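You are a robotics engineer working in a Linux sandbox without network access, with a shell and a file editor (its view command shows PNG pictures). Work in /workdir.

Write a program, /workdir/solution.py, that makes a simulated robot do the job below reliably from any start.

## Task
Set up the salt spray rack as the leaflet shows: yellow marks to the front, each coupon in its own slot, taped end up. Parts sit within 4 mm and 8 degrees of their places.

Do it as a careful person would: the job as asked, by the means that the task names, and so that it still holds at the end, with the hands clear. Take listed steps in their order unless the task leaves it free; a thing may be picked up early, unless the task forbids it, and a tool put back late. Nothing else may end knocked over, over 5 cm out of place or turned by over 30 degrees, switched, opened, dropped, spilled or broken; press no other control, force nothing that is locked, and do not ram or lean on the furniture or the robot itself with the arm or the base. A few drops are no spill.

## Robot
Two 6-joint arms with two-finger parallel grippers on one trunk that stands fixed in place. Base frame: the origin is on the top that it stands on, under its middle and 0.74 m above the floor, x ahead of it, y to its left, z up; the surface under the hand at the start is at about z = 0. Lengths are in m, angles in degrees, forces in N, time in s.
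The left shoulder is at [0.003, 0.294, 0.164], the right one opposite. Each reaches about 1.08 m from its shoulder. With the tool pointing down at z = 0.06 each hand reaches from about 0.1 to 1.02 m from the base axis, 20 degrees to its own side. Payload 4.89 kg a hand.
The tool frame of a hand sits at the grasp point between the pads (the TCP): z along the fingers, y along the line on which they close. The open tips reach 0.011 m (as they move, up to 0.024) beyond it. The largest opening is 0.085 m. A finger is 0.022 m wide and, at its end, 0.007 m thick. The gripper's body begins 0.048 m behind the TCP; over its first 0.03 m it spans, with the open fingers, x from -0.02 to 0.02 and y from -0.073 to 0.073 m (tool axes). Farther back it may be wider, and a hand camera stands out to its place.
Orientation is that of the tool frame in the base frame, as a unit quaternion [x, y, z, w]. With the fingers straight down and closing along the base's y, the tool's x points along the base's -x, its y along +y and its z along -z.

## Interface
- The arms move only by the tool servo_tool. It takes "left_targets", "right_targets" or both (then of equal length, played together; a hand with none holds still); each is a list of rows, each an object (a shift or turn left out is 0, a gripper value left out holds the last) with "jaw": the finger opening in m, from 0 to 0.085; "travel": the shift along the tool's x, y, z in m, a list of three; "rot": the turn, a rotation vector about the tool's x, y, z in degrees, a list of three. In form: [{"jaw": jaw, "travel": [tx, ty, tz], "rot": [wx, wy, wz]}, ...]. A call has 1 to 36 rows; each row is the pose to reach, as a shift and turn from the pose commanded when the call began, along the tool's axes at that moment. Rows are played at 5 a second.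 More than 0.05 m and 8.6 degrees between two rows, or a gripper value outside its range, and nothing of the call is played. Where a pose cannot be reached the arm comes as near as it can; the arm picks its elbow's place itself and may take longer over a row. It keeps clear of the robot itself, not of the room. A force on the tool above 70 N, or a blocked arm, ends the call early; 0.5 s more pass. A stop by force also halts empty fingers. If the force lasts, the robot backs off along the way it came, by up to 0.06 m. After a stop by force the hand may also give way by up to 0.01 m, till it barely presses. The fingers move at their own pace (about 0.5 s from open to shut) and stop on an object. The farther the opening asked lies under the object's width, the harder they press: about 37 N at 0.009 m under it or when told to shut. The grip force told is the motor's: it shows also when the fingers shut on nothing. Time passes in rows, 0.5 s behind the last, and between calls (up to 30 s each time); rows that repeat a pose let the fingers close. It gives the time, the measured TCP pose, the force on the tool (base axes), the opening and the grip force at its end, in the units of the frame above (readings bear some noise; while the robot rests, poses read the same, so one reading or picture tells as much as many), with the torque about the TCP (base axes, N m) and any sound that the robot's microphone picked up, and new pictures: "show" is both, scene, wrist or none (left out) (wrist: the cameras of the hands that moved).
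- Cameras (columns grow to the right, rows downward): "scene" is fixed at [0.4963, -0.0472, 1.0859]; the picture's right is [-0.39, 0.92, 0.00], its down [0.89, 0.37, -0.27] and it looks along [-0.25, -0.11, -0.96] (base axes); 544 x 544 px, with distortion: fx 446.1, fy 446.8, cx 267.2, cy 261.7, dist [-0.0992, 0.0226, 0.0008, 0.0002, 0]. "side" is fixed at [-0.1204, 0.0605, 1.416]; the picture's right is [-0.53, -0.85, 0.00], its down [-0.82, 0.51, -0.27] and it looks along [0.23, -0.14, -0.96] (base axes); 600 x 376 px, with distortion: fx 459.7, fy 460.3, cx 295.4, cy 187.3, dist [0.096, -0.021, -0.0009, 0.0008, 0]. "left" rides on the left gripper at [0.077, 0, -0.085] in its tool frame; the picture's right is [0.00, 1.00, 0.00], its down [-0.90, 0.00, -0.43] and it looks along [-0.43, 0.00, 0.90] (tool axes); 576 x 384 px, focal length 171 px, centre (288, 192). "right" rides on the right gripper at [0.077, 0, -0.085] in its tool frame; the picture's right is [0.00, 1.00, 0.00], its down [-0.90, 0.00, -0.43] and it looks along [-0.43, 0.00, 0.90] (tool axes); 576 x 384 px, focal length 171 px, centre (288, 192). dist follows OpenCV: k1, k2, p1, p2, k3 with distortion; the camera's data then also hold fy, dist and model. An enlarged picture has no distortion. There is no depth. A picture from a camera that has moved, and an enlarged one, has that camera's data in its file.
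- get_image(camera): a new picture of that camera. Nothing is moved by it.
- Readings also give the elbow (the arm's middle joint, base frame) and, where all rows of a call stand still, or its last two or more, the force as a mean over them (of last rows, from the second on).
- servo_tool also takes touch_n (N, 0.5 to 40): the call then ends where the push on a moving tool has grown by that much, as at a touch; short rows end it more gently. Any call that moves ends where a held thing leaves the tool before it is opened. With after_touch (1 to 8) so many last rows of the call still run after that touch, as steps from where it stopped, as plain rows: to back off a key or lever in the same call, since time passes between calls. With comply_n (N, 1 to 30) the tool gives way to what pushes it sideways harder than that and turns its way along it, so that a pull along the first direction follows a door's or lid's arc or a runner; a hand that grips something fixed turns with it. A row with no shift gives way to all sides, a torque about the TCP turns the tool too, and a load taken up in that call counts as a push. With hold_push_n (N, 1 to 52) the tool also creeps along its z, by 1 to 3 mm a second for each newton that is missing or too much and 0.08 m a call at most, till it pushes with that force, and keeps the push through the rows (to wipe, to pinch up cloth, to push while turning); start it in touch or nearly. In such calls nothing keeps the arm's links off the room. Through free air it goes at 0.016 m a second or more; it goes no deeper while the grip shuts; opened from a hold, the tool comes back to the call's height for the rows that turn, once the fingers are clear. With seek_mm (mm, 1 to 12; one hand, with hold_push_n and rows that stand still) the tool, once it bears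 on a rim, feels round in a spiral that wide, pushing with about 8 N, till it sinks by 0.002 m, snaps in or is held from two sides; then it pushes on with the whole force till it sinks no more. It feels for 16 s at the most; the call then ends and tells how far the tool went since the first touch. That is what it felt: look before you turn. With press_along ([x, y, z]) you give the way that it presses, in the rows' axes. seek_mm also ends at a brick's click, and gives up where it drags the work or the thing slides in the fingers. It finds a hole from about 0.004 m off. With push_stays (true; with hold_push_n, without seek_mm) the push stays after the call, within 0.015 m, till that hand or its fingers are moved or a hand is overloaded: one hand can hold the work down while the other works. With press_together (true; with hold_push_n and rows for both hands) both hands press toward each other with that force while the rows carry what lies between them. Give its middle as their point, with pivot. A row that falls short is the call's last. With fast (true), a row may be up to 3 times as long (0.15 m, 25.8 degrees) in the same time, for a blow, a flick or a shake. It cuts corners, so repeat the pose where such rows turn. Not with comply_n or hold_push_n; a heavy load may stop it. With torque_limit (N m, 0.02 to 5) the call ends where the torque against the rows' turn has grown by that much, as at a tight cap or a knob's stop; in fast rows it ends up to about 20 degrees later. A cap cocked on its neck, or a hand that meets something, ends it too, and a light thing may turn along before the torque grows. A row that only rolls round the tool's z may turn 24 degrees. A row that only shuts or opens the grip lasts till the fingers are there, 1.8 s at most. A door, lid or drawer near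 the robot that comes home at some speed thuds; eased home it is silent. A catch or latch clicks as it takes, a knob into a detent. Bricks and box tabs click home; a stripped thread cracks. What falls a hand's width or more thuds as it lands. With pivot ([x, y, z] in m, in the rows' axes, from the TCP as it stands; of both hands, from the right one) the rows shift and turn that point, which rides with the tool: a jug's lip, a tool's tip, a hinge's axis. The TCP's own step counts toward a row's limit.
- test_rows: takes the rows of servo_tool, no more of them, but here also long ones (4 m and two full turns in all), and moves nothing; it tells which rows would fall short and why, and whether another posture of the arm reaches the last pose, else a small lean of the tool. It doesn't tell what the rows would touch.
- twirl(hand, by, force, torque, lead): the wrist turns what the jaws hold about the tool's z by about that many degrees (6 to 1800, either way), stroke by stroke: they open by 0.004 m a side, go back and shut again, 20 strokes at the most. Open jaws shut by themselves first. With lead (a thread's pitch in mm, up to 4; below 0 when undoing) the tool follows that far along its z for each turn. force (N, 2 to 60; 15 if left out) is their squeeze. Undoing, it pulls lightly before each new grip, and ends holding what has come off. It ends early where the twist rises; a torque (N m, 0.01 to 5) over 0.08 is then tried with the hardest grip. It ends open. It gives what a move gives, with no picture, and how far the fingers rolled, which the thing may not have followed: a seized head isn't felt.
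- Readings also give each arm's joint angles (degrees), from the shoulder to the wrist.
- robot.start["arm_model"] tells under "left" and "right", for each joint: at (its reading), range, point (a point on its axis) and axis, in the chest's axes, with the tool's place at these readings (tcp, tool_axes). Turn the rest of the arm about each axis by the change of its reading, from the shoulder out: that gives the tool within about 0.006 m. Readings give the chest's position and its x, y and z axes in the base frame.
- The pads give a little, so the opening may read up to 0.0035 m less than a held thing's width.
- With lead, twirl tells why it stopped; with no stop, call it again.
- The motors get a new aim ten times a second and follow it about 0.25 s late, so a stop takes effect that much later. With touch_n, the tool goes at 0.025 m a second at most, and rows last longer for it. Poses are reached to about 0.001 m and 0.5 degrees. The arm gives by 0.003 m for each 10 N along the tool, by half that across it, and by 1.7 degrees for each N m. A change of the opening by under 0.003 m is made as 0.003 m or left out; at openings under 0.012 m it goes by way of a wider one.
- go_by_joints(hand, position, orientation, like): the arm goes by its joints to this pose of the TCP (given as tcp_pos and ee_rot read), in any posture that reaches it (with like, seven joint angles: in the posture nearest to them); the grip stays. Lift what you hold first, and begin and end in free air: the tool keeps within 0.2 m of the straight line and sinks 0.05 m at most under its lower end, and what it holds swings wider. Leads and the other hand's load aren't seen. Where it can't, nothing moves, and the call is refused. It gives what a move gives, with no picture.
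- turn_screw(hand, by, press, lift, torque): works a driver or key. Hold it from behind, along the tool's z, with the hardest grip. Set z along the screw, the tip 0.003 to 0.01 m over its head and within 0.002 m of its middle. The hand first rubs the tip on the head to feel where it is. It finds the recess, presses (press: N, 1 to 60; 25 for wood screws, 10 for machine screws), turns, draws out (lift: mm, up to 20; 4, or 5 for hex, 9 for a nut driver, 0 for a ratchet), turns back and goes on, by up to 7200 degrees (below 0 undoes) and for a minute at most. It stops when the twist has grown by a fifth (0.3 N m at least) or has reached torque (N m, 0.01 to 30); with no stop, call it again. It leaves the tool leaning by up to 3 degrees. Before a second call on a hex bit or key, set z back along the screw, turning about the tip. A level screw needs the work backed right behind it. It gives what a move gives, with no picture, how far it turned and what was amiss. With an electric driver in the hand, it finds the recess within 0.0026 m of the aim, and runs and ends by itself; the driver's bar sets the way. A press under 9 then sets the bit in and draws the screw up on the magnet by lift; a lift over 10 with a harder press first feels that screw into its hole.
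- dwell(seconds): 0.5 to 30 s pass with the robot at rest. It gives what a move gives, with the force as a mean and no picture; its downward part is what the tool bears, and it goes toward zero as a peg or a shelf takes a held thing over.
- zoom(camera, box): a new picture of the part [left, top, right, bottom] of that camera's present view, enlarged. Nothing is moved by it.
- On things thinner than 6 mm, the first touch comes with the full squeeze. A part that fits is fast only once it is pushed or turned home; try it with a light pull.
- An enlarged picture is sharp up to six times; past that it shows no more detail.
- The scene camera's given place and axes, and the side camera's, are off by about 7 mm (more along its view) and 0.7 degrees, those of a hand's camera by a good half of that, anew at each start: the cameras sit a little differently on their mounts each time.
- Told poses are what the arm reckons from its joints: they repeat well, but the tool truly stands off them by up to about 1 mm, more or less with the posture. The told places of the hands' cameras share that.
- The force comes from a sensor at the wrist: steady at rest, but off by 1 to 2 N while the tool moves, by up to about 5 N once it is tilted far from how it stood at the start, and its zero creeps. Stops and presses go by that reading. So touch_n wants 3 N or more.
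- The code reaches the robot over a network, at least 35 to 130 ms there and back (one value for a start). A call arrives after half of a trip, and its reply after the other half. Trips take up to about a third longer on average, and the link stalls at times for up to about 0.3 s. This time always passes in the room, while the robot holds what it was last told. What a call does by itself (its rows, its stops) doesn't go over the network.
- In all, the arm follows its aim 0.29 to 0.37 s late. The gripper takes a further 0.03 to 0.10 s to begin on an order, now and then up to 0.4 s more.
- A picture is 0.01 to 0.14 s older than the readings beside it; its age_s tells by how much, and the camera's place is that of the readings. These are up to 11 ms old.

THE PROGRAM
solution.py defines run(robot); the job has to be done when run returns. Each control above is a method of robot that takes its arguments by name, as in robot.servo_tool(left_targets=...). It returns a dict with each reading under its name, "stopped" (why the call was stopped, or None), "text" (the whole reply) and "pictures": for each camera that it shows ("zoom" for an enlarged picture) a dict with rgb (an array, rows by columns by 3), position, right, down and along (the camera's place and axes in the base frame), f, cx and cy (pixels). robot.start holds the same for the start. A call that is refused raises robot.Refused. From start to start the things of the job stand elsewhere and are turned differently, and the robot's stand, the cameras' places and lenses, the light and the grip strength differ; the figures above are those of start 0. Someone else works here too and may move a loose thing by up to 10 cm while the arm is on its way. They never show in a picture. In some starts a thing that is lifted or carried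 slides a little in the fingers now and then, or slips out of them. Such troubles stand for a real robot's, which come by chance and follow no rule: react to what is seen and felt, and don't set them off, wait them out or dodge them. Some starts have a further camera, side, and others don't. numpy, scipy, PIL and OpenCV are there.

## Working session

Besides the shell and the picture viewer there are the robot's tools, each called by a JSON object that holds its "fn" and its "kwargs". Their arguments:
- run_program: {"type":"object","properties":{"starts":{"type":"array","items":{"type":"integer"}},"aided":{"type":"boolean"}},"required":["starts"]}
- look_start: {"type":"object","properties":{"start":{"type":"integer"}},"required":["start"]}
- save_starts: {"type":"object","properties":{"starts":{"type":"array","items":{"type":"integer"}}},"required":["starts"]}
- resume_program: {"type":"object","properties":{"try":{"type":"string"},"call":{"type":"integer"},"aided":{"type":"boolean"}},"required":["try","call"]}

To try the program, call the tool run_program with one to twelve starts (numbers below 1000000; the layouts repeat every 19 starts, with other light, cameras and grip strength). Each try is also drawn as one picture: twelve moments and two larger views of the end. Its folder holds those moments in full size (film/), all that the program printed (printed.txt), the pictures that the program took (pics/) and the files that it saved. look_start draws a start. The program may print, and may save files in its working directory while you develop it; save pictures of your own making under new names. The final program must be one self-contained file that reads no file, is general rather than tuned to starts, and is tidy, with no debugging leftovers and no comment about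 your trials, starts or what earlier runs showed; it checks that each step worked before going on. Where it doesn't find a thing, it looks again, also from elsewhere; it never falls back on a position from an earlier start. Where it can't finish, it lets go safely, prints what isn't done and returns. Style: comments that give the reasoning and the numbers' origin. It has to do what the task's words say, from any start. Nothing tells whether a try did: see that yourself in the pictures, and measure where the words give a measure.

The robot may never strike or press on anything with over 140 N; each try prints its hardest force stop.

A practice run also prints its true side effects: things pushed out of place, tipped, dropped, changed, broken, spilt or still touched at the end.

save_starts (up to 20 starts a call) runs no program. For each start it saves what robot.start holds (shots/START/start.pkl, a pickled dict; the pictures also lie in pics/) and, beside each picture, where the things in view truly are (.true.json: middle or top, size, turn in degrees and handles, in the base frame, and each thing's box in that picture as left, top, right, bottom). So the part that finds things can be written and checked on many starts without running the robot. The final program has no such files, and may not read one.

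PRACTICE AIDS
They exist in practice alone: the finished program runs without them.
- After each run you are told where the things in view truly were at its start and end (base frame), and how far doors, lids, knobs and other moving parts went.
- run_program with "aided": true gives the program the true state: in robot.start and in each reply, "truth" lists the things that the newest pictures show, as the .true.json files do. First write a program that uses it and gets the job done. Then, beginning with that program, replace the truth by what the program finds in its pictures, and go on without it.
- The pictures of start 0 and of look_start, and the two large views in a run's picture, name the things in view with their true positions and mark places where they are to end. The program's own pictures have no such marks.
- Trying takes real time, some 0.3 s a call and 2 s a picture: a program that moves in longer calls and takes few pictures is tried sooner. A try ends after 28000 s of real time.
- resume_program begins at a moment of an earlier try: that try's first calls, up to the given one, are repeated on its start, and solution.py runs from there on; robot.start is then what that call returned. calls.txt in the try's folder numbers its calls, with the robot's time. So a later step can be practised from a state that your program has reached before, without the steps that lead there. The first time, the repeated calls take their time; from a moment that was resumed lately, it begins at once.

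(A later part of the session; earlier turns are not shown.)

```bash
cd /workdir && ls && wc -l src/*.py && cat mk.sh && cat src/80_planner.py
```

```text
E12r.pkl
aid1.py
an.sh
cal1.py
cal2.py
cal3.py
cal4.py
cal5.py
cal6.py
cal7.py
chk.py
chk2.py
chk3.py
chk4.py
col1.py
dbg1.py
dbg2.py
dbg3.py
dbg4.py
dev.py
devtail.py
drop.py
drops.pkl
ds.py
e1.py
e1fit.pkl
e2.py
e3.py
e4.py
e4b.py
e5.py
e6.py
ed.py
exp_common.py
f2.py
f3.py
f4.py
fake.py
fake2.py
fd.py
feas.py
fitdims.py
fs.py
gd.py
gs.py
gs2.py
hb.pkl
hb.py
hb2.py
hb3.py
hb4.py
lay.py
lc.pkl
lc.py
lf.py
lf2.py
lf3.py
lf4.py
lg.sh
looks_tmp.py
mk.sh
mont.py
nr.py
nr2.py
o1.txt
o2.txt
o3.txt
o_ds1.txt
o_fs0.txt
o_fs1.txt
paints.pkl
pf.py
pf2.py
pics
rb.pkl
rb.py
rb2.py
rb3.py
rp.py
runs
see.py
see2.py
shots
solution.py
src
src_old
src_v2
src_v3
src_v4
src_v5
src_v6
src_v7
start0
sv.py
t1.py
t10.py
t11.py
t12.py
t13.py
t14.py
t15.py
t16.py
t2.py
t3.py
t4.py
t5.py
t6.py
t7.py
t8.py
t9.pkl
t9.py
tab.py
tables.pkl
tb.py
v
vd.py
wb.py
why.py
why2.py
   103 src/10_geom.py
    82 src/20_kin.py
   141 src/30_solids.py
    60 src/33_paints.py
    83 src/35_looks.py
   179 src/40_parts.py
    80 src/50_arms.py
   171 src/55_plan.py
   256 src/60_views.py
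   106 src/65_search.py
   222 src/70_scene.py
   258 src/75_body.py
   231 src/80_planner.py
   462 src/90_job.py
  2434 total
#!/bin/bash
# mk.sh [extra files]: builds solution.py
cd /workdir && cat src/*.py "$@" > solution.py && python3 -c "import ast;ast.parse(open('solution.py').read())" && wc -l solution.py


# ------------------------------------------------------------------ choosing how to move a part
LIFT = 0.04  # parts and fingers are drawn out this far; the deepest seat is 27 mm
# Things must not be brushed. The guard only holds the hand back, which at worst leaves less of the pads on the part.
LEAST_ROOM = (0.0012, -0.008)
# How the hand may be turned for a push: each way round, and upright or leaning to any side.
PUSHING = np.array([turn("z", side) @ turn("y", lean) @ turn("z", roll - side) @ DOWN for roll in range(0, 360, 90)
                    for lean in (0, 25, 50) for side in (range(0, 360, 45) if lean else (0,))])
Move = namedtuple("Move", "cost thing hand grasp pick put place")


def way_out(T):
    """A part that stands is drawn out along its own axis, any other straight up."""
    return T[:3, 2] if T[2, 2] > 0.85 else UP


def glide(way):
    """Shifts along a straight way, set closest where it begins."""
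    return np.array([pose(share * way) for share in (0, 0.2, 0.5, 1)])


class Place:
    """A part is let in `depth` deep to the pose T, and comes to rest at `settled`.

    Both are in the frame of `holder`: a thing, the part in another place, or None for the robot's. A place
    without a holder is on the table; there the fingers may touch first, and the part drops by `depth` at most."""

    def __init__(self, kind, holder, T, depth=0.0, settled=None):
        self.kind, self.holder, self.depth, self.part = kind, holder, depth, None
        self.T, self.settled = T, T if settled is None else settled

    def under(self):
        return self.holder.part if isinstance(self.holder, Place) else self.holder

    def ready(self):
        return self.holder is None or (self.under() is not None and self.under().known)

    def filled(self):
        return self.part is not None and self.part.known

    def goal(self):
        return self.T if self.holder is None else self.under().T @ self.T

    def lowest(self):
        """The part's lowest pose in which the hand must have room."""
        return self.goal() if self.holder else shift(z=self.depth) @ self.goal()

    def home(self, height):
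        """Whether a part that is stopped so high above T has passed the rim, and can be let go."""
        return height < (0.4 * self.depth if self.holder else self.depth + 0.004)

    def rest(self):
        return self.goal() @ inv(self.T) @ self.settled

    def solids(self):
        return [s.moved(self.rest()) for s in self.kind.solids]

    def holder_pose(self):
        """A part that holds another has under a millimetre of play in its own place."""
        return self.holder.rest() if isinstance(self.holder, Place) else self.holder.T


class Planner:
    """Chooses hand and grasp for a part in the scene as it is now, or as it would be with other `swings` or
    `without` some things. A plain move costs under 3; slant, lack of room and `failed` tries add to that."""

    def __init__(self, body, thing, failed, swings=None, without=()):
        self.body, self.scene, self.thing, self.failed, self.without = body, body.scene, thing, failed, without
        self.solids, self.swings = self.scene.obstacles(thing, *without), swings or body.swings(without=without)
        self.memory = {}

    def rate(self, hand, tools, *legs):
        """What the lean of these tool poses and the lack of room on their paths cost; infinite where they cannot be.

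        A leg is a path for each pose, the jaw opening on it and the solids to keep off."""
        ok, room = tools[:, 2, 2] < -0.25, np.full((len(tools), 2), FAR)  # the hand leans by 75 degrees at most
        for paths, jaw, solids in legs:
            if ok.any():
                space = Space(hand, jaw, solids, self.scene.table, self.swings[hand])
                room[ok] = np.minimum(room[ok], space.room(paths[ok]))
                ok &= np.all(room > LEAST_ROOM, 1)
        return (np.where(ok, 2 * (1 + tools[:, 2, 2]), np.inf) + np.interp(room[:, 0], (0, 0.004, 0.012), (4, 0.7, 0))
                + np.interp(room[:, 1], (-0.008, 0, 0.008), (8, 0.7, 0)))

    def ways(self, hand, grasp, T):
        """The tool poses for a grasp of the part at T, one for each turn that leaves the part the same,
        with their postures and their costs."""
        key = hand, grasp, T.tobytes()
        if key not in self.memory:
            tools = T @ self.thing.kind.alike @ grasp.T
            cost = self.rate(hand, tools, (tools[:, None] @ glide(-LIFT * UP), grasp.width + PLAY, self.solids),
                             (glide(LIFT * way_out(T)) @ tools[:, None], grasp.width, self.solids))
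            ok = np.isfinite(cost)
            self.memory[key] = tools[ok], solve_arm(hand, tools[ok]), cost[ok]
        return self.memory[key]

    def grasps(self, T):
        """The grasps for the part at T, cheapest first. Only what lies within 14 degrees of flat can be skimmed."""
        return sorted((g for g in self.thing.kind.grasps if not g.skim or abs(T[2, 1]) > 0.97), key=lambda g: g.cost)

    def vacant(self, place):
        """Whether the part's way into a place is free of other parts."""
        G = place.goal()
        P, r = carried(glide(LIFT * way_out(G)) @ G, self.thing.kind.spheres)
        others = self.scene.obstacles(self.thing, *self.without, place.under(), *self.scene.things[:4])
        return clearance(others, P, r).min() > -0.001

    def move(self, T, place):
        """The cheapest way to take the part from the pose T to a place, or None."""
        best = None
        for grasp in self.grasps(T) if self.vacant(place) else ():
            if best and grasp.cost + 0.5 >= best.cost:
                break
            for hand in HANDS:
                picks, q1, cost1 = self.ways(hand, grasp, T)
                if not len(picks):
                    continue
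                puts, q2, cost2 = self.ways(hand, grasp, place.lowest())
                if not len(puts):
                    continue
                cost = grasp.cost + 2 * self.failed[self.thing, hand, grasp] + self.failed[self.thing, hand] ** 2 / 2
                cost = cost + cost1 + 0.2 * norm((q1 - self.body.joints(hand)) * SWEEP)
                cost = cost[:, None] + cost2 + 0.5 * norm((q1[:, None] - q2) * SWEEP)
                i, j = np.unravel_index(cost.argmin(), cost.shape)
                if not best or cost[i, j] < best.cost:
                    best = Move(cost[i, j], self.thing, hand, grasp, picks[i], puts[j], place)
        return best

    def spots(self, lies):
        """Places in the roomiest spots of the table, for the part turned in these ways."""
        scene, kind, X = self.scene, self.thing.kind, self.thing.middle()
        P = grid(scene.table + (0.12, -0.1, 0.1, -0.1), 0.02, 0.02)
        room = np.min([s.distance(P) for s in self.solids + grown(FIXED, 0.05)], 0)
        merit = np.where(room > kind.look.size + 0.015, np.minimum(room, 0.13) - 0.1 * norm(P - X), -np.inf)
        for _ in range(4):
            spot = P[merit.argmax()]
            if np.isinf(merit.max()):
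                return
            merit[norm(P - spot) < 0.15] = -np.inf
            for T in lies:
                centred = shift(*-apply(T, kind.look.centre)[:2]) @ grounded(kind.look, T)
                for yaw in (0,) if kind.round and abs(T[2, 2]) > 0.99 else range(0, 360, 45):
                    yield Place(kind, None, flat(*spot[:2], yaw) @ centred, 0.008)

    def stops(self):
        """Places where the part can be put down and taken anew: holders of the stand, free spots of the table."""
        scene, kind = self.scene, self.thing.kind
        if kind in COUPONS and scene.stand.known:
            for T in sorted(scene.vacant_holders(), key=lambda T: norm(T[:3, 3] - self.thing.middle())):
                yield Place(kind, scene.stand, inv(scene.stand.T) @ T, HOLDER_DEPTH)
        yield from self.spots(kind.rests)

    def direct(self, places, T=None):
        return cheapest(self.move(self.thing.T if T is None else T, place) for place in places)

    def detour(self, places, later=None):
        """The move to a stop from which this planner, or a `later` one, gets the part on to one of the places."""
        found = []
        for stop in self.stops():
            first = self.direct([stop])
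            onward = first and (later or self).direct(places, stop.goal())
            if onward:
                found.append(first._replace(cost=first.cost + onward.cost + 2))
            if len(found) == 6:
                break
        return cheapest(found)

    def suited(self, places):
        return bool(self.direct(places) or self.detour(places))

    def refuges(self):
        """The stops, and failing those, spots for the part turned just as it is."""
        return [*self.stops(), *self.spots([self.thing.T])]

    def remove(self):
        """A move that gets the part out into the open, or None."""
        return next(filter(None, (self.direct([stop]) for stop in self.refuges())), None)

    def extract(self, places):
        """The same as a first step towards the places; it is of no use if it is they that are hemmed in."""
        move = any(self.move(place.goal(), place) for place in places) and self.remove()
        return move and move._replace(cost=move.cost + 12)

    def ease(self, T):
        """What the cheapest grasp of the part at T costs."""
        least = np.inf
        for grasp in self.grasps(T):
            if grasp.cost < least:
                least = min(least, *(grasp.cost + self.ways(hand, grasp, T)[2].min(initial=np.inf) for hand in HANDS))
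        return least

    def push(self, heading, far):
        """The move of shut fingertips that pushes the part so far along the table, or None."""
        thing, (near, back, right, left) = self.thing, self.scene.table
        P = apply(thing.T, thing.look.rim)
        F = flat(*thing.middle()[:2], yaw_of(thing.T) + heading, P[:, 2].min())
        path = P + np.linspace(0, far, 10)[:, None, None] * F[:3, 0]
        room = clearance(self.solids + FIXED, path, 0)
        on_table = np.all((path[-1, :, :2] > (near, right)) & (path[-1, :, :2] < (back, left)))
        # It is to pass 3 mm clear of other things, but may slide along what it leans on.
        if not on_table or room.min() < np.clip(room[0] - 0.005, -0.002, 0.003):
            return None
        # The tips, 22 by 14 mm, come down 18 mm behind the part (more if they lean over it), too low to tip it.
        x, y, z = apply(inv(F), P).T
        start = F @ shift(x[np.abs(y) < 0.02].min() - 0.018, 0, np.clip(0.4 * z.max(), 0.002, 0.008))
        tools = np.array([start @ shift(-z.max() * max(R[0, 2] / R[2, 2], 0), 0, np.abs(R[2, :2]) @ (0.011, 0.007))
                          @ R @ shift(z=-tip_reach(0)) for R in PUSHING])
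        along, goal = glide((far + 0.008) * F[:3, 0]) @ tools[:, None], pose(far * F[:3, 0]) @ thing.T
        legs = ((tools[:, None] @ glide(-LIFT * UP), 0, self.solids + thing.solids()), (along, 0, self.solids),
                (along[:, -1:] @ glide(-LIFT * UP), 0, self.solids))
        costs = {hand: self.rate(hand, tools, *legs) for hand in HANDS}
        return cheapest(Move(cost, thing, hand, None, tools[i], along[i, -1], Place(thing.kind, None, goal))
                        for hand in HANDS for i, cost in enumerate(costs[hand]) if np.isfinite(cost))

    def shove(self):
        """A short push to where the part is much easier to grasp (any push, if it cannot be grasped now), or None.

        Pushed askew it may spin, and chance has a say so that a push that did not help is not repeated."""
        offers, now = [], self.ease(self.thing.T)
        for heading in range(0, 360, 30):
            for far in (0.03, 0.06, 0.09):
                move = self.push(heading, far)
                then = min(self.ease(move.place.T), 100) if move else np.inf
                if then < now - 3:
                    offers.append(move._replace(cost=move.cost + then + (heading % 90 > 0) + self.scene.rng.uniform()))
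        return cheapest(offers)


def cheapest(moves):
    return min(filter(None, moves), key=lambda move: move.cost, default=None)
```

```bash
cd /workdir && cat src/90_job.py
```

```text
# ------------------------------------------------------------------ the job
# Forces (N) that count as a touch: well over the sensor's drift, and too little to harm a part.
TOUCH, SNAG = 7, 15
# Told to shut this far under a part's width, the jaws press with their full force.
SQUEEZE = 0.012
# Where a part that has met the rim of its seat is tried next (m, across its axis).
NUDGES = 0.0013 * np.array([(0, 0), (0, 0), (1, 0), (-1, 0), (0, 1), (0, -1), (1, 1), (-1, -1), (1, -1), (-1, 1)])
PATIENCE = 18  # tries in a row that leave the rack no fuller, before the job is given up


def leaflet_steps(base):
    """What the leaflet shows, step by step; left and right are as seen from the base's yellow front.

    Combs go in with their yellow marks to the front. Their slots lean back by 20 degrees,
    and a coupon tips 3 degrees farther in its slot."""
    pockets = [Place(COMB, base, shift(x, 0, PLATE_Z), 0.007) for x in (-POCKET_X, POCKET_X)]
    sockets = [Place(COLLECTOR, base, shift(x, 0, PLATE_Z), 0.016) for x in (-SOCKET_X, SOCKET_X)]
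    rows = [[Place(kind, pocket, shift(0, y - 0.0036, 0.006) @ turn("x", -20), 0.021,
                   shift(0, y - 0.004, 0.0055) @ turn("x", -23)) for kind, pocket in zip(COUPONS[i:], pockets)]
            for i, y in ((0, 0.03), (2, 0), (4, -0.03))]
    return [pockets, *rows, sockets, [Place(FUNNEL, socket, shift(z=0.048), 0.027) for socket in sockets]]


def square(X, reach):
    return X[0] - reach, X[0] + reach, X[1] - reach, X[1] + reach


class Job(Body):
    def __init__(self, robot):
        super().__init__(robot)
        self.steps = leaflet_steps(self.scene.base)
        self.places = [place for step in self.steps for place in step]
        self.failed, self.missed, self.stuck = Counter(), Counter(), Counter()
        self.errands = []  # parts to be taken out into the open, one after another, before the job goes on

    # -------------------------------------------------------------- knowing where things are
    def survey(self):
        """Finds the table and what stands on it, and with that how the two cameras truly sit."""
        scene = self.scene
        for hand in HANDS:
            self.line(hand, shift(z=max(0.4 - self.tool(hand)[2, 3], 0)) @ self.tool(hand), rest=2)
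        views = [self.look(hand) for hand in HANDS]
        for times in (2, 3):
            scene.table = table_extent(views)
            views = self.sweep(times, views)
            scene.table = table_extent(views)
            scene.take_stock(views)
            self.locks = None
        for thing in (scene.leaflet, scene.base, scene.stand):
            if not thing.known:
                raise Trouble(f"the {thing.name} is not in view")
        close = [view for hand in HANDS[::-1] for thing in (scene.base, scene.stand)
                 for view in self.around(thing.points(), 0.32, 2, [hand], subject=thing, margin=0.05)]
        calibrate(scene.known(), views + close, scene.hiding)
        for camera in self.cameras.values():
            camera.whiten(close, scene.base, scene.hiding(scene.base))
        scene.tell_ends(scene.base, close)
        scene.sort_coupons(close)

    def vouch(self):
        """A part that others still sit in is there, however little of it shows."""
        for place in self.places:
            if place.filled() and place.under() in self.scene.parts:
                place.under().known = True

    def review(self, views, X):
        self.scene.review(views, X)
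        self.vouch()

    def hints(self, thing):
        """Poses that a lost thing is likely to be in: where it was, or in a seat made for it."""
        hints = [thing.T] if thing.T is not None else []
        hints += [p.rest() for p in self.places if p.kind is thing.kind and p.ready() and not p.filled()]
        return hints + (self.scene.vacant_holders() if thing.kind in COUPONS and self.scene.stand.known else [])

    def search(self, thing):
        """Looks for a lost thing round where it was, then all over the table; tells whether it was found."""
        scene, was, wrong = self.scene, thing.T, []

        def found(views, area):
            for _ in range(3):
                if not scene.find(thing, views, area, self.hints(thing), True, not_at=wrong):
                    break
                wrong.append(thing.middle())
                if self.inspect(thing):
                    return True
                thing.T = was
            return False

        if was is not None:
            X = thing.middle()
            views = self.around(patch(X, 0.13), 0.34, 3, slopes=(55, 68, 80))
            self.review(views, X)
            if found(views, square(X, 0.22)):
                return True
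        return found(self.sweep(), scene.table)

    def inspect(self, thing):
        """Settles from close by how a thing lies that has been seen roughly; tells whether it is there."""
        scene, X = self.scene, thing.middle()
        views = self.around(thing.points(), 0.17 + 1.2 * thing.look.size, 3, subject=thing, margin=0.035)
        if not views:  # it is checked when the hand comes for it
            return True
        self.review(views, X)
        thing.known = False
        if scene.find(thing, views, square(X, 0.04), self.hints(thing), True):
            scene.tell_ends(thing, views)
            thing.known = scene.refit(thing, views, ANYHOW)
        self.judge(thing, views)
        return thing.known

    def vacate(self, thing):
        for place in self.places:
            if place.part is thing:
                place.part = None

    def judge(self, thing, views):
        """Notes which of its places a part that has just been measured is in; tells whether it is in one."""
        self.vacate(thing)
        for place in [p for p in self.places if p.kind is thing.kind and thing.known and p.ready()]:
            if within(thing.kind, thing.T, place.rest(), 0.015, 15):
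                self.scene.confirm(place.under(), place.holder_pose(), views)
                # Stricter than the task's 4 mm and 8 degrees, for a comb with one end on its pocket's rim
                # is only 3.5 mm high and 4 degrees off.
                D = thing.middle() - apply(place.rest(), thing.look.centre)
                if D[2] < 0.0025 and within(thing.kind, thing.T, place.rest(), 0.004, 3.5 if thing.kind is COMB else 6):
                    place.part = thing
                    self.scene.put(thing, place.rest())
                    return True
        return False

    def refit_base(self, views):
        """Measures the base anew, and takes the parts in it along; tells whether it is there."""
        base = self.scene.base
        base.known = self.scene.refit(base, views)
        for place in self.places:
            if place.filled() and place.ready():
                self.scene.put(place.part, place.rest())
        return base.known

    def see_load(self, place=None, witnessed=False):
        """Measures how the held part sits now; returns its hand's view, which also shows the place.

        If `witnessed`, the other hand looks on. Its view is laid on the holder, so that it tells how part and
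        holder stand to each other."""
        grip = self.grip
        hand, thing = grip.hand, grip.thing
        if self.jaw(hand) < grip.width - SQUEEZE / 2:
            self.lose()
            raise Trouble(f"the {thing.name} has slipped out")
        points = np.vstack([thing.points(), patch(place.goal()[:3, 3], 0.04)]) if place else thing.points()
        views = [self.look(hand, points, 0.02)]
        if witnessed:
            views.append(self.look(other(hand), points, 0.04))
            masked = copy(views[1])
            masked.robot = masked.robot + thing.solids()
            self.scene.anchor(masked, place.under())
            views[1].told = masked.told
        T = self.scene.refit_held(thing, self.tool(hand), views)
        if T is None:
            raise Trouble(f"the {thing.name} is not seen between the fingers")
        thing.T, grip.T = T, inv(T) @ self.tool(hand)
        grip.plain = self.scene.exposed(thing, T, views)
        views[0].robot += thing.solids()
        return views[0]

    def post_witness(self):
        """Brings the free hand to where it sees the held part from the side; tells whether there is such a place."""
        thing, hands = self.grip.thing, [other(self.grip.hand)]
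        return any(self.around(thing.points(), far, 1, hands, (25, 38, 52), thing) for far in (0.3, 0.42, 0.55))

    # -------------------------------------------------------------- moving a part
    def stand_off(self, hand, T, jaw):
        """The pose straight behind T that has the tips clear of loose things, as far as there is room."""
        poses = np.array([T @ shift(z=-d) for d in np.arange(0, 0.101, 0.01)])
        paths = [(T, behind) for behind in poses]
        room = (Space(hand, jaw, self.scene.obstacles(), self.scene.table).room(paths) + (0, 0.004)).min(1)
        for i in range(1, len(poses)):
            if room[i] < min(room[0] - 0.002, 0.001) or room[i] < -0.5:
                return poses[i - 1]
            if i * 0.01 >= LIFT and apply(poses[i], (0, 0, tip_reach(jaw)))[2] > OVER_LOOSE:
                break
        return poses[i]

    def withdraw(self, hand):
        T = self.stand_off(hand, self.tool(hand), self.jaw(hand))
        self.park(other(hand), self.parks(hand, [T]))
        self.line(hand, T, 0.015, rest=2)

    def pick(self, move):
        """Takes a part up; tells False, with nothing touched, if it does not lie quite as planned for."""
        scene, thing, hand, grasp = self.scene, move.thing, move.hand, move.grasp
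        jaw, planned = min(grasp.width + PLAY, OPEN), thing.T
        hover = self.stand_off(hand, move.pick, jaw)
        self.set_jaw(hand, jaw)
        if not self.travel(hand, hover, [move.pick, move.put, self.stand_off(hand, move.put, jaw)]):
            raise Trouble(f"there is no way to the {thing.name}")
        known = scene.known()
        self.review([self.look(hand)], thing.middle())
        views = [self.look(hand, thing.points())]
        thing.known = scene.refit(thing, views)
        if thing.known:
            scene.tell_ends(thing, views)
        if scene.known() != known or not within(thing.kind, thing.T, planned, 0.004, 5):
            return False

        def aim():
            return min(thing.T @ thing.kind.alike @ grasp.T, key=lambda T: gap(T, move.pick)[1])

        self.settle(hand, aim() @ inv(move.pick) @ hover)
        if self.line(hand, aim(), 0.005, touch=TOUCH):
            thing.known = False
            raise Trouble(f"the fingers met something on their way to the {thing.name}")
        self.settle(hand, aim())
        thing.known = scene.refit(thing, views + [self.look(hand, thing.points())], AT_REST)
        if not thing.known:
            raise Trouble(f"the {thing.name} is not between the fingers")
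        if grasp.skim and self.line(hand, shift(z=-0.012) @ self.tool(hand), 0.001, touch=TOUCH):
            # The tips swing forward as they shut; they are to end just on the surface.
            advance = (tip_reach(grasp.width) - tip_reach(jaw)) * -self.tool(hand)[2, 2]
            self.line(hand, shift(z=0.8 * advance) @ self.tool(hand))
        self.set_jaw(hand, grasp.width - SQUEEZE)
        # The jaws centre the part between them.
        T = inv(thing.T) @ self.tool(hand)
        self.grip = Grip(hand, thing, grasp.width, T @ shift(y=(inv(self.tool(hand)) @ aim())[1, 3]))
        thing.known = False
        self.vacate(thing)
        if abs(self.jaw(hand) - grasp.width) > 0.005:
            self.lose()
            raise Trouble(f"the jaws did not shut on the {thing.name} as they should")
        if self.line(hand, pose(LIFT * way_out(thing.T)) @ self.tool(hand), 0.005, rest=2, touch=SNAG):
            raise Trouble(f"the {thing.name} is caught on something")
        self.see_load()
        return True

    def put(self, place):
        """Takes the held part to a place, lets it in and sees how it has come to rest."""
        scene, grip = self.scene, self.grip
        hand, thing = grip.hand, grip.thing
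        tools, Q, cost = Planner(self, thing, self.failed).ways(hand, grip, place.lowest())
        if not len(tools):
            raise Trouble(f"the {thing.name} does not fit in as it is held")
        chosen = tools[np.argmin(cost + 0.5 * norm((Q - self.joints(hand)) * SWEEP))]
        spin = inv(place.lowest()) @ chosen @ inv(grip.T)

        def at(height, nudge=(0, 0)):
            return pose(height * way_out(place.goal())) @ place.goal() @ shift(*nudge) @ spin @ grip.T

        def height():
            return (thing.T[:3, 3] - place.goal()[:3, 3]) @ way_out(place.goal())

        def check_holder():
            if place.holder:
                place.under().known = scene.confirm(place.under(), place.holder_pose(), views[-2:])
                self.vouch()
            if not place.ready():
                raise Trouble(f"the {place.under().name} is not where it was")

        if not self.travel(hand, at(LIFT), [chosen]):
            raise Trouble(f"there is no way to carry the {thing.name}")
        views = [self.see_load(place), self.look(hand)]
        views[1].robot += thing.solids()
        self.review(views[1:], place.goal()[:3, 3])
        if place in self.places and not self.refit_base(views) or not place.ready():
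            raise Trouble("the rack is not as it was")
        check_holder()
        witnessed = False
        for i, nudge in enumerate(NUDGES):
            if place.holder and not witnessed and (i == 1 or i == 0 and not grip.plain):
                witnessed = self.post_witness()
                self.see_load(place, witnessed)
            self.settle(hand, at(place.depth + 0.008))
            views.append(self.see_load(place, witnessed))
            check_holder()
            self.settle(hand, at(place.depth + 0.004, nudge))
            # The arm gives by 2 mm before the touch is felt, and the part may have slid up a little.
            touched = self.line(hand, at(-0.007, nudge), 0.002, touch=TOUCH)
            if not (touched and place.home(height())):
                self.see_load(place, witnessed)
            if touched and place.home(height()):
                break
            self.line(hand, pose((place.depth + 0.008 - height()) * way_out(place.goal())) @ self.tool(hand), 0.008)
        else:
            if place.holder:
                place.under().known = False
            raise Trouble(f"the {thing.name} does not go in")
        self.grip = None
        scene.put(thing, place.rest())
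        self.set_jaw(hand, grip.width + PLAY)
        self.withdraw(hand)
        views = [self.look(hand, thing.points(), 0.03)]
        seen = scene.refit(thing, views, ANYHOW)
        scene.tell_ends(thing, views)
        if not (seen and self.judge(thing, views)):
            self.inspect(thing)

    def push(self, move):
        """Pushes a part along the table with the shut fingertips."""
        hand = move.hand
        self.set_jaw(hand, 0)
        if not self.travel(hand, self.stand_off(hand, move.pick, 0), [move.pick, move.put]):
            raise Trouble(f"there is no way to the {move.thing.name}")
        if not self.line(hand, move.pick, 0.005, touch=TOUCH):
            self.line(hand, move.put, 0.005, touch=TOUCH)
            self.line(hand, pose(0.008 * unit(move.pick[:3, 3] - move.put[:3, 3])) @ self.tool(hand), 0.005)
            move.thing.T = move.place.T
        self.withdraw(hand)

    def make(self, move):
        """Carries a move out; tells False if it has to be redrawn. It counts as a failed try in later plans."""
        tried = (move.thing, move.hand), (move.thing, move.hand, move.grasp)
        self.failed.update(tried)
        self.coming = move.place.solids()
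        if not move.grasp:
            self.push(move)
        elif self.pick(move):
            self.put(move.place)
        else:
            self.failed.subtract(dict.fromkeys(tried, 0.8))  # nothing was touched, so it hardly counts
            return False
        return True

    def put_aside(self):
        """Puts the held part down at the first stop that suits the grip."""
        self.see_load()
        planner = Planner(self, self.grip.thing, self.failed)
        for stop in planner.refuges():
            if planner.vacant(stop) and len(planner.ways(self.grip.hand, self.grip, stop.lowest())[0]):
                return self.put(stop)
        raise Trouble("there is nowhere to put it")

    def recover(self):
        """Frees the hand after trouble. A part that cannot be put aside is lowered till it touches."""
        hand = self.busy
        if self.scene.table is None:  # nothing has been touched yet
            return
        if self.grip:
            with suppress(Trouble):
                self.put_aside()
        if self.grip:
            with suppress(Trouble):
                self.line(hand, shift(z=0.015 - self.tool(hand)[2, 3]) @ self.tool(hand), 0.005, touch=TOUCH)
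            self.lose()
        self.withdraw(hand)
        self.call("dwell", seconds=2)  # what has fallen comes to rest

    # -------------------------------------------------------------- the steps
    def loose(self):
        return [thing for thing in self.scene.known(*(p.part for p in self.places)) if thing in self.scene.parts]

    def waiting(self, places):
        """The loose parts that could go into these places now, each with those that are for its kind."""
        pairs = [(thing, [p for p in places if p.kind is thing.kind and p.ready() and not p.filled()])
                 for thing in self.loose()]
        return [(thing, own) for thing, own in pairs if own]

    def rescue(self, move):
        """The move that first brings nearer a part which this move would cut off by barring a shoulder, or None."""
        now, then = self.swings(), self.swings(move)
        if all(then[hand][0] <= now[hand][0] + 2 and then[hand][1] >= now[hand][1] - 2 for hand in HANDS):
            return None
        for thing, own in self.waiting(self.places):
            later = Planner(self, thing, self.failed, then)
            if thing is not move.thing and not later.suited(own):
                first = Planner(self, thing, self.failed).detour(own, later)
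                if first:
                    return first
        return None

    def unblock(self, thing, places):
        """The errands after which a part can be got to the places: a loose neighbour is taken away, or else
        the rack is emptied, last part first, as far as it covers the part or bars a shoulder from it."""
        ends = np.array([thing.middle(), *(place.goal()[:3, 3] for place in places)])
        for neighbour in self.loose():
            if neighbour is not thing and norm(ends - neighbour.middle()).min() < 0.15:
                freed = Planner(self, thing, self.failed, without=[neighbour]).suited(places)
                if freed and Planner(self, neighbour, self.failed).remove():
                    return [neighbour]
        seated = []
        for place in self.places[::-1]:
            if place.filled() and place.kind is not COMB:
                seated.append(place.part)
                if Planner(self, thing, self.failed, without=seated).suited(places):
                    return [*seated, thing]
        return []

    def advance(self, places):
        """Makes the easiest move that brings a part to one of the places, or nearer to it."""
        jobs, move = [(Planner(self, thing, self.failed), own) for thing, own in self.waiting(places)], None
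        for way, fair in ((Planner.direct, 12), (Planner.detour, 24), (Planner.extract, np.inf)):
            move = cheapest([move, *(way(*job) for job in jobs)])
            if move and move.cost < fair:
                return self.make(self.rescue(move) or move)
        # What this step needs may be missing, misjudged or hemmed in; then pushing it and making room take turns.
        self.missed.clear()
        for thing, own in self.waiting(places):
            if not self.errands and self.inspect(thing):
                self.stuck[thing] += 1
                self.errands = [] if self.stuck[thing] % 2 else self.unblock(thing, own)
                move = not self.errands and Planner(self, thing, self.failed).shove()
                if move:
                    self.make(move)
            thing.known = False
        raise Trouble(f"there is no {places[0].kind.name} that can be taken")

    def check(self):
        """Looks the finished rack over from all sides; a part that is in doubt counts as lost."""
        scene = self.scene
        views = self.around(np.vstack([p.part.points() for p in self.places]), 0.36, 4, subject=scene.base)
        self.refit_base(views)
        for thing in scene.parts:
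            match = scene.match(thing, thing.T, views, ANYHOW)
            thing.known = match.score >= LIKELY and within(thing.kind, match.T, thing.T, 0.004, 7)
        self.vouch()
        return all(place.filled() for place in self.places)

    def work(self):
        """Does one more piece of the job; tells whether all of it is done."""
        if self.scene.stand.kind is FULL_STAND:
            self.survey()
        for thing in self.scene.things:
            if not thing.known and self.missed[thing] < 2 and not self.search(thing):
                self.missed[thing] += 1
        if self.errands:
            move = self.errands[0].known and Planner(self, self.errands[0], self.failed).remove()
            if not move or self.make(move):
                self.errands.pop(0)
            return False
        for step in self.steps:
            places = [place for place in step if not place.filled()]
            if places:
                self.advance(places)
                return False
        return self.check()

    def run(self):
        done, shaken, counts, patience = False, False, [0], PATIENCE
        while not done and patience:
            try:
                if shaken:
                    shaken = False
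                    self.recover()
                done = self.work()
            except Trouble as trouble:
                print(f"Trouble: {trouble}.")
                shaken = True
            filled = sum(place.filled() for place in self.places)
            patience = PATIENCE if filled > max(counts) else patience - (filled <= counts[-1])
            counts.append(filled)
        if self.scene.table is not None:
            with suppress(Trouble):
                if shaken:
                    self.recover()
                self.park(self.busy, self.parks(other(self.busy), [self.tool(other(self.busy))]))
        missing = [place.kind.name for place in self.places if not place.filled()]
        print(f"Not in place: {', '.join(missing)}." if missing else "The rack is set up.")


def run(robot):
    Job(robot).run()
```

```bash
cd /workdir && cat an.sh lg.sh rp.py && cat dbg4.py devtail.py && ./an.sh 029_start3836 | tail -80
```

```text
#!/bin/bash
# an.sh RUN...: the unusual lines of logs
for r in "$@"; do echo "== $r"; grep -E "TROUBLE|STOP|HEARD|GONE|SLID|NOT |FAILED|REPLAN|DETOUR|ASIDE|TOUCH|NO ROUTE|search |witness|judge False|END|Error|insert (False|True short by (1[0-9]|[2-9][0-9]))" runs/$r/log.txt | sed 's/\[[0-9]*, [0-9]*, [0-9]*, [0-9]*, [0-9]*[0-9, ]*\]/[..]/; s/  */ /g' | cut -c1-${W:-125}; done
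#!/bin/bash
# lg.sh run from to: the log without routine lines
grep -v "refit -> .* ok" runs/$1/log.txt | sed 's/\[[0-9]*, [0-9]*, [0-9]*, [0-9]*, [0-9]*[0-9, ]*\]/[..]/' | awk -v a=${2:-0} -v b=${3:-99999} '$1+0>=a && $1+0<=b && $1 ~ /^[0-9]/' | cut -c1-${W:-150}
# rebuilds the job from a logged picture: rp.job(run, index)
import os,sys,pickle,time
from dev import *
os.environ['DEVLOG']='/tmp/x.txt';G={'__name__':'x'}
exec(open('solution.py').read(),G);globals().update({k:v for k,v in G.items() if k not in('start','truth','__name__')})
def job(r,i=-1):
    l=pickle.load(open(f'runs/{r}/log.pkl','rb'))[i]
    class R: pass
    R.start=start(0);j=G['_D']['job']=Job(R);s=j.scene;s.table=l['table'];s.stand.kind=STAND;j.locks=None
    for h in HANDS:
        T=skeleton(h,l['q'][h])[0][0];j.state[h+'_joint angles']=np.insert(l['q'][h],2,0);j.state[h+'_tcp_pos']=T[:3,3];j.state[h+'_ee_rot']=Rotation.from_matrix(T[:3,:3]).as_quat()
    for t,(T,k) in zip(s.things,l['things']): t.T,t.known=T,T is not None
    for p in j.places:
        for t in s.parts:
            if t.kind is p.kind and p.ready() and within(t.kind,t.T,p.rest(),.004,7): p.part=t
    return j

def inject(j):
    # lets go of some parts on their way, to practise taking them up again
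    rng = np.random.default_rng(int(abs(j.tool('left')[0, 3]) * 1e6)); put = Job.put; done = set()
    def put2(s, place):
        t = s.grip.thing
        if place in s.places and t not in done and rng.uniform() < (0.55 if t.kind in COUPONS else 0.3):
            hand = s.grip.hand; tools, Q, cost = Planner(s, t, s.failed).ways(hand, s.grip, place.goal())
            if len(tools):
                A, B = s.tool(hand), shift(z=.04) @ tools[cost.argmin()]
                T = between(A, B, rng.uniform(0.15, 0.9))
                for _ in range(12):
                    q = solve_arm(hand, T)
                    if not np.isnan(q).any() and s.space(hand, True).gaps(q)[0, :3].min() > .012:
                        if s.travel(hand, T):
                            done.add(t); _say('INJECT drop', t.name, _err(t)); s.lose(); raise Trouble('injected')
                        break
                    T = shift(z=.01) @ T
        done.add(t)
        return put(s, place)
    Job.put = put2


# ======================= development only: logging and injected mishaps =======================
import pickle as _pk, time as _tm, traceback as _tb, os as _os
np.set_printoptions(precision=1, suppress=True, linewidth=200)
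_D = dict(job=None, depth=0, truth={}, pics=[], t0=_tm.time())
_LOG = open(_os.environ.get('DEVLOG', 'log.txt'), 'w')
def _say(*a):
    j = _D['job']; print(f"{j.state['time_s']:6.1f}", ' ' * _D['depth'], *a, file=_LOG, flush=True)
def _kn(n):
    for k in [c.name for c in COUPONS]:
        if n.startswith(k + ' '): return k
    return [k for k in ('stand', 'comb', 'collector', 'rest', 'funnel', 'base', 'leaflet') if k in n][0]
def _err(t):
    if t.T is None: return 'none'
    s = f"{np.round(t.middle() * 1e3).astype(int).tolist()} tilt {angle(t.T[:3, 2], UP):.0f} yaw {yaw_of(t.T):.0f}"
    c = _D['truth'].get(t.name)
    if c:
        x = min(c, key=lambda x: norm(np.array(x['centre']) - t.middle()))
        s += f" ERR {(t.middle() - x['centre']) * 1e3} true tilt {x['tilt']} yaw {x['yaw']:.0f}"
    return s
def _wrap(cls, name, before=None, after=None):
    f = getattr(cls, name)
    def g(self, *a, **k):
        if before: _say(name, before(self, *a, **k)); _D['depth'] += 1
        t = _tm.process_time()
        try: r = f(self, *a, **k)
        finally:
            if before: _D['depth'] -= 1
        if after:
            s = after(self, r, *a, **k)
            if s: _say(name, '->', s, f'[{_tm.process_time() - t:.0f}s]' if _tm.process_time() - t > 2 else '')
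        return r
    setattr(cls, name, g)
_call = Arms.call
def _call2(self, name, **k):
    q0 = {h: self.joints(h) for h in HANDS}; T0 = {h: self.tool(h) for h in HANDS}
    r = _call(self, name, **k); _D['n'] = _D.get('n', 0) + 1; _D['last'] = (q0, T0, k, r.get('text', ''))
    if r.get('truth'):
        tr = {}
        for x in r['truth']: tr.setdefault(_kn(x['name']), []).append(x)
        _D['truth'] = tr
    if r.get('stopped') and 'as was asked' not in r['stopped']: _say('STOP', r['stopped'], f"call {_D['n']}")
    if 'heard' in r.get('text', ''): _say('HEARD', r['text'].split('heard')[1][:30].split('\n')[0])
    return r
Arms.call = _call2
_look = Body.look
def _look2(self, hand, *a, **k):
    v = _look(self, hand, *a, **k); v.id = len(_D['pics'])
    p = {n: x for n, x in self.state['pictures']['zoom'].items()}
    if 'rgb' in p and p['rgb'].size > 100: p['jpg'] = cv2.imencode('.jpg', p.pop('rgb'), [1, 97, cv2.IMWRITE_JPEG_SAMPLING_FACTOR, cv2.IMWRITE_JPEG_SAMPLING_FACTOR_444])[1]
    c = self.cameras[hand]
    _D['pics'].append(dict(hand=hand, T=Arms.tool(self, hand), je=c.joint_errors, w=self.jaw(hand), q={h: self.joints(h) for h in HANDS}, pic=p, truth=_D['truth'], call=_D['n'],
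                           cam=(c.error, c.gain), things=[(t.T, t.known) for t in self.scene.things], table=self.scene.table))
    return v
Body.look = _look2
_ids = lambda V: str([getattr(v, 'id', -1) for v in V])
_match = Scene.match
def _match2(self, *a, **k):
    r = _match(self, *a, **k); _D['score'] = r[0]; _D['best'] = max(_D.get('best', 0), r[0]); return r
Scene.match = _match2
def _best():
    b = _D.get('best', 0); _D['best'] = 0; return f'{b:.2f}'
def _cams(j): return ' '.join(f"{h} {np.r_[c.error[:3, 3] * 1e3, rotvec(c.error)]} {(c.joint_errors * 10).round().astype(int)}" for h, c in j.cameras.items())
_wrap(Job, 'survey', lambda s: '', lambda s, r: f"table {s.scene.table.round(3).tolist()} {_cams(s)}\n" + '\n'.join(f'          {t.name} {t.known} {_err(t)}' for t in s.scene.things))
_wrap(Job, 'search', lambda s, t: f"{t.name} call {_D['n']}", lambda s, r, t: f'{r} {_err(t)}')
_wrap(Job, 'inspect', lambda s, t: t.name, lambda s, r, t: f'{r} {_err(t)}')
_wrap(Job, 'pick', lambda s, m: f"{m.thing.name} {m.hand} cost {m.cost:.1f} g{m.thing.kind.grasps.index(m.grasp)} w{m.grasp.width * 1e3:.0f} lean {angle(m.pick[:3, 2], -UP):.0f}/{angle(m.put[:3, 2], -UP):.0f} {'' if m.place in s.places else 'DETOUR'} call {_D['n']}", lambda s, r, m: '' if r else 'REPLAN')
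_wrap(Job, 'put', lambda s, p: f"{p.kind.name} {'' if p in s.places else 'ASIDE'} call {_D['n']}", lambda s, r, p: 'filled' if p.filled() else 'NOT FILLED' if p in s.places else '')
_wrap(Planner, 'shove', None, lambda s, m: f'SHOVE {s.thing.name} ' + (f'{m.hand} cost {m.cost:.1f} by {(m.put - m.pick)[:3, 3] * 1e3} lean {angle(m.pick[:3, 2], -UP):.0f}' if m else 'None'))
_wrap(Job, 'post_witness', None, lambda s, r: f'{r} {s.tool(other(s.grip.hand))[:3, 3].round(2).tolist()}')
_wrap(Job, 'recover', lambda s: f"call {_D['n']}")
_wrap(Job, 'check', lambda s: '', lambda s, r: f'{r} lost {[t.name for t in s.scene.lost()]}')
_wrap(Planner, 'detour', None, lambda s, r, *p: f'{s.thing.name} {r and round(r.cost, 1)}')
_wrap(Body, 'drive', None, lambda s, r, h, q, d=True: '' if r or not d else f'NO ROUTE {h} {s.joints(h)} {q}')
_wrap(Scene, 'find', None, lambda s, r, t, V, *a, **k: f'{t.name} {r} {_best()} {_ids(V)} {_err(t) if r else ""}')
_wrap(Scene, 'refit', None, lambda s, r, t, V, *a, **k: f"{t.name} {'ok' if r else 'FAILED'} {_D['score']:.2f} {_ids(V)} {_err(t)}" + _best()[:0])
_review = Scene.review
def _review2(self, V, X):
    k = self.known(); _review(self, V, X); _best()
    g = [t.name for t in k if not t.known]
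    if g: _say('GONE', g, _ids(V))
Scene.review = _review2
_held = Scene.refit_held
def _held2(self, t, tool, V):
    _best(); T0 = t.T; T = _held(self, t, tool, V)
    if T is None: _say('held NOT SEEN', _best(), _ids(V)); return T
    t.T = T; d = (t.middle() - apply(T0, t.look.centre)) @ tool[:3, :3] * 1e3
    _say('held', _best(), _ids(V), 'SLID' if norm(d) > 3 else '', d, rotvec(inv(tool) @ T @ inv(T0) @ tool), _err(t).partition('ERR')[2]); return T
Scene.refit_held = _held2
_anchor = Scene.anchor
def _anchor2(self, v, t):
    T = v.told; _anchor(self, v, t); _say('anchor', t.name, f"{_D['score']:.2f}", (v.told[:3, 3] - T[:3, 3]) * 1e3)
Scene.anchor = _anchor2
_judge = Job.judge
def _judge2(self, t, V):
    T = t.T; r = _judge(self, t, V)
    near = [p for p in self.places if p.kind is t.kind and p.ready() and norm(p.rest()[:3, 3] - T[:3, 3]) < .02]
    if near: _say('judge', r, (apply(T, t.look.centre) - apply(near[0].rest(), t.look.centre)) * 1e3, f'{offset(t.kind, T, near[0].rest())[1]:.1f}')
    return r
Job.judge = _judge2
_line = Arms.line
def _line2(self, hand, T, step=.03, rest=0, touch=None):
    r = _line(self, hand, T, step, rest, touch)
    if touch and (r or step < .003): _say('TOUCH' if step > .003 else 'insert', r, 'short by', f'{norm(self.tool(hand)[:3, 3] - T[:3, 3]) * 1e3:.1f}', f"call {_D['n']}")
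    return r
Arms.line = _line2
_init = Trouble.__init__
def _init2(self, m):
    _init(self, m); _say('TROUBLE', m)
    if 'short' in m:
        q0, T0, k, text = _D['last']; j = _D['job']; h = m.split()[1]; rows = k[h + '_targets']
        Q = solve_arm(h, [T0[h] @ small([*r['travel'], *np.radians(r['rot'])]) for r in rows])
        _say('DETAIL', text[:500].replace('\n', ' | '), '\n from', q0, '\n now', j.joints(h), '\n', np.column_stack([Q, j.space(h).gaps(np.nan_to_num(Q)) * 1e3]))
Trouble.__init__ = _init2

def run(robot):
    j = _D['job'] = Job(robot); _D['n'] = 0
    if 'inject' in globals(): inject(j)
    try: j.run()
    except Exception: _tb.print_exc(limit=-4); _say(_tb.format_exc())
    _say('END', f"calls {_D['n']} pics {len(_D['pics'])} cpu {_tm.process_time():.0f} real {_tm.time() - _D['t0']:.0f}")
    if 'DEVLOG' not in _os.environ: _pk.dump(_D['pics'], open('log.pkl', 'wb'))
== 029_start3836
 108.9 drive -> NO ROUTE right [ 0. 0. 49.9 50. 90.1 126.2] [-30. -40. 90. 50. 90. 126.2] 
 332.1 drive -> NO ROUTE right [ 0.1 15.5 39.4 54.7 89.8 -29.6] [ 30. 15. 40. 55. 90. -29.6] [2s]
 332.1 drive -> NO ROUTE right [ 0.1 15.5 39.4 54.7 89.8 -29.6] [ 30. 0. 50. 50. 90. -29.6] [2s]
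 438.9 pick black left cost 10.5 g5 w50 lean 30/30 DETOUR call 186
 468.1 put black ASIDE call 202
 536.0 TROUBLE injected
 540.3 search red call 242
 567.2 search -> True [175, 360, 1] tilt 90 yaw -162 ERR [ 0.1 -0.6 -0.6] true tilt 90 yaw -162 [4s]
 576.6 TROUBLE there is no red that can be taken
 584.2 search red call 263
 612.4 search -> True [175, 361, 1] tilt 90 yaw -162 ERR [-0.4 -0.4 -1.1] true tilt 90 yaw -162 [4s]
 623.0 TROUBLE there is no red that can be taken
 630.7 search red call 285
 659.5 search -> True [175, 361, 1] tilt 90 yaw -162 ERR [-0.3 -0.4 -0.9] true tilt 90 yaw -162 [4s]
 659.5 pick purple right cost 0.8 g7 w50 lean 13/10 DETOUR call 299
 684.5 put purple ASIDE call 313
 718.8 pick red right cost 17.8 g192 w75 lean 30/30 DETOUR call 335
 749.4 put red ASIDE call 353
 998.8 drive -> NO ROUTE left [ 89.8 -20. 70.1 50.1 90. -8.1] [ 95.9 -19.5 118.8 69.5 120.3 138.7] 
 998.8 drive -> NO ROUTE left [ 89.8 -20. 70.1 50.1 90. -8.1] [101.9 -22.2 122.8 76.4 121.9 27.2] 
 998.8 drive -> NO ROUTE left [ 89.8 -20. 70.1 50.1 90. -8.1] [ 98.3 -26.9 104. 61.4 112.9 125.9] 
 998.8 post_witness -> False [-0.07, 0.16, 0.57] 
1036.8 held 0.62 [140] SLID [-5. 0.2 -4.8] [-0. -0.2 -0.2] [-0.5 -0.1 6.9] true tilt 0 yaw -114
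1058.5 TROUBLE injected
1062.9 search nickel call 511
1103.4 search -> True [278, 340, 14] tilt 103 yaw 151 ERR [ 0.9 -0.1 -0.3] true tilt 103 yaw -29 [4s]
1103.4 pick nickel right cost 27.7 g445 w75 lean 24/30 DETOUR call 529
1139.8 put nickel ASIDE call 547
1172.0 insert True short by 14.0 call 562
1185.8 pick nickel right cost 24.2 g187 w75 lean 30/30 DETOUR call 572
1216.1 put nickel ASIDE call 590
1239.5 pick nickel right cost 26.7 g193 w75 lean 30/30 DETOUR call 609
1268.8 put nickel ASIDE call 626
1293.8 pick nickel right cost 30.3 g181 w75 lean 30/30 DETOUR call 646
1324.3 put nickel ASIDE call 664
1351.4 pick nickel right cost 34.8 g186 w75 lean 30/30 DETOUR call 685
1388.7 put nickel ASIDE call 705
1419.6 pick nickel right cost 40.3 g192 w75 lean 30/30 DETOUR call 727
1454.3 put nickel ASIDE call 746
1482.8 pick nickel right cost 46.8 g180 w75 lean 30/30 DETOUR call 767
1518.0 put nickel ASIDE call 786
1548.0 pick nickel right cost 56.3 g193 w75 lean 30/30 DETOUR call 808
1581.8 put nickel ASIDE call 827
1607.0 pick nickel right cost 64.8 g181 w75 lean 30/30 DETOUR call 847
1636.3 put nickel ASIDE call 864
1661.8 pick nickel right cost 74.3 g192 w75 lean 29/30 DETOUR call 885
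1696.0 put nickel ASIDE call 904
1727.2 pick nickel right cost 84.8 g180 w75 lean 30/30 DETOUR call 926
1760.4 put nickel ASIDE call 945
1789.6 pick nickel right cost 96.2 g187 w75 lean 30/30 DETOUR call 967
1818.5 put nickel ASIDE call 984
1846.0 pick nickel right cost 108.8 g186 w75 lean 30/30 DETOUR call 1005
1882.1 put nickel ASIDE call 1025
1913.3 pick nickel right cost 124.3 g193 w75 lean 30/30 DETOUR call 1047
1944.6 put nickel ASIDE call 1065
1970.1 pick nickel right cost 138.8 g192 w75 lean 30/30 DETOUR call 1086
2004.0 put nickel ASIDE call 1105
2034.5 pick nickel right cost 154.3 g180 w75 lean 30/30 DETOUR call 1127
2063.8 put nickel ASIDE call 1143
2093.7 pick nickel right cost 170.8 g181 w75 lean 30/30 DETOUR call 1165
2126.2 put nickel ASIDE call 1184
2154.7 END calls 1203 pics 334 cpu 287 real 2178
```

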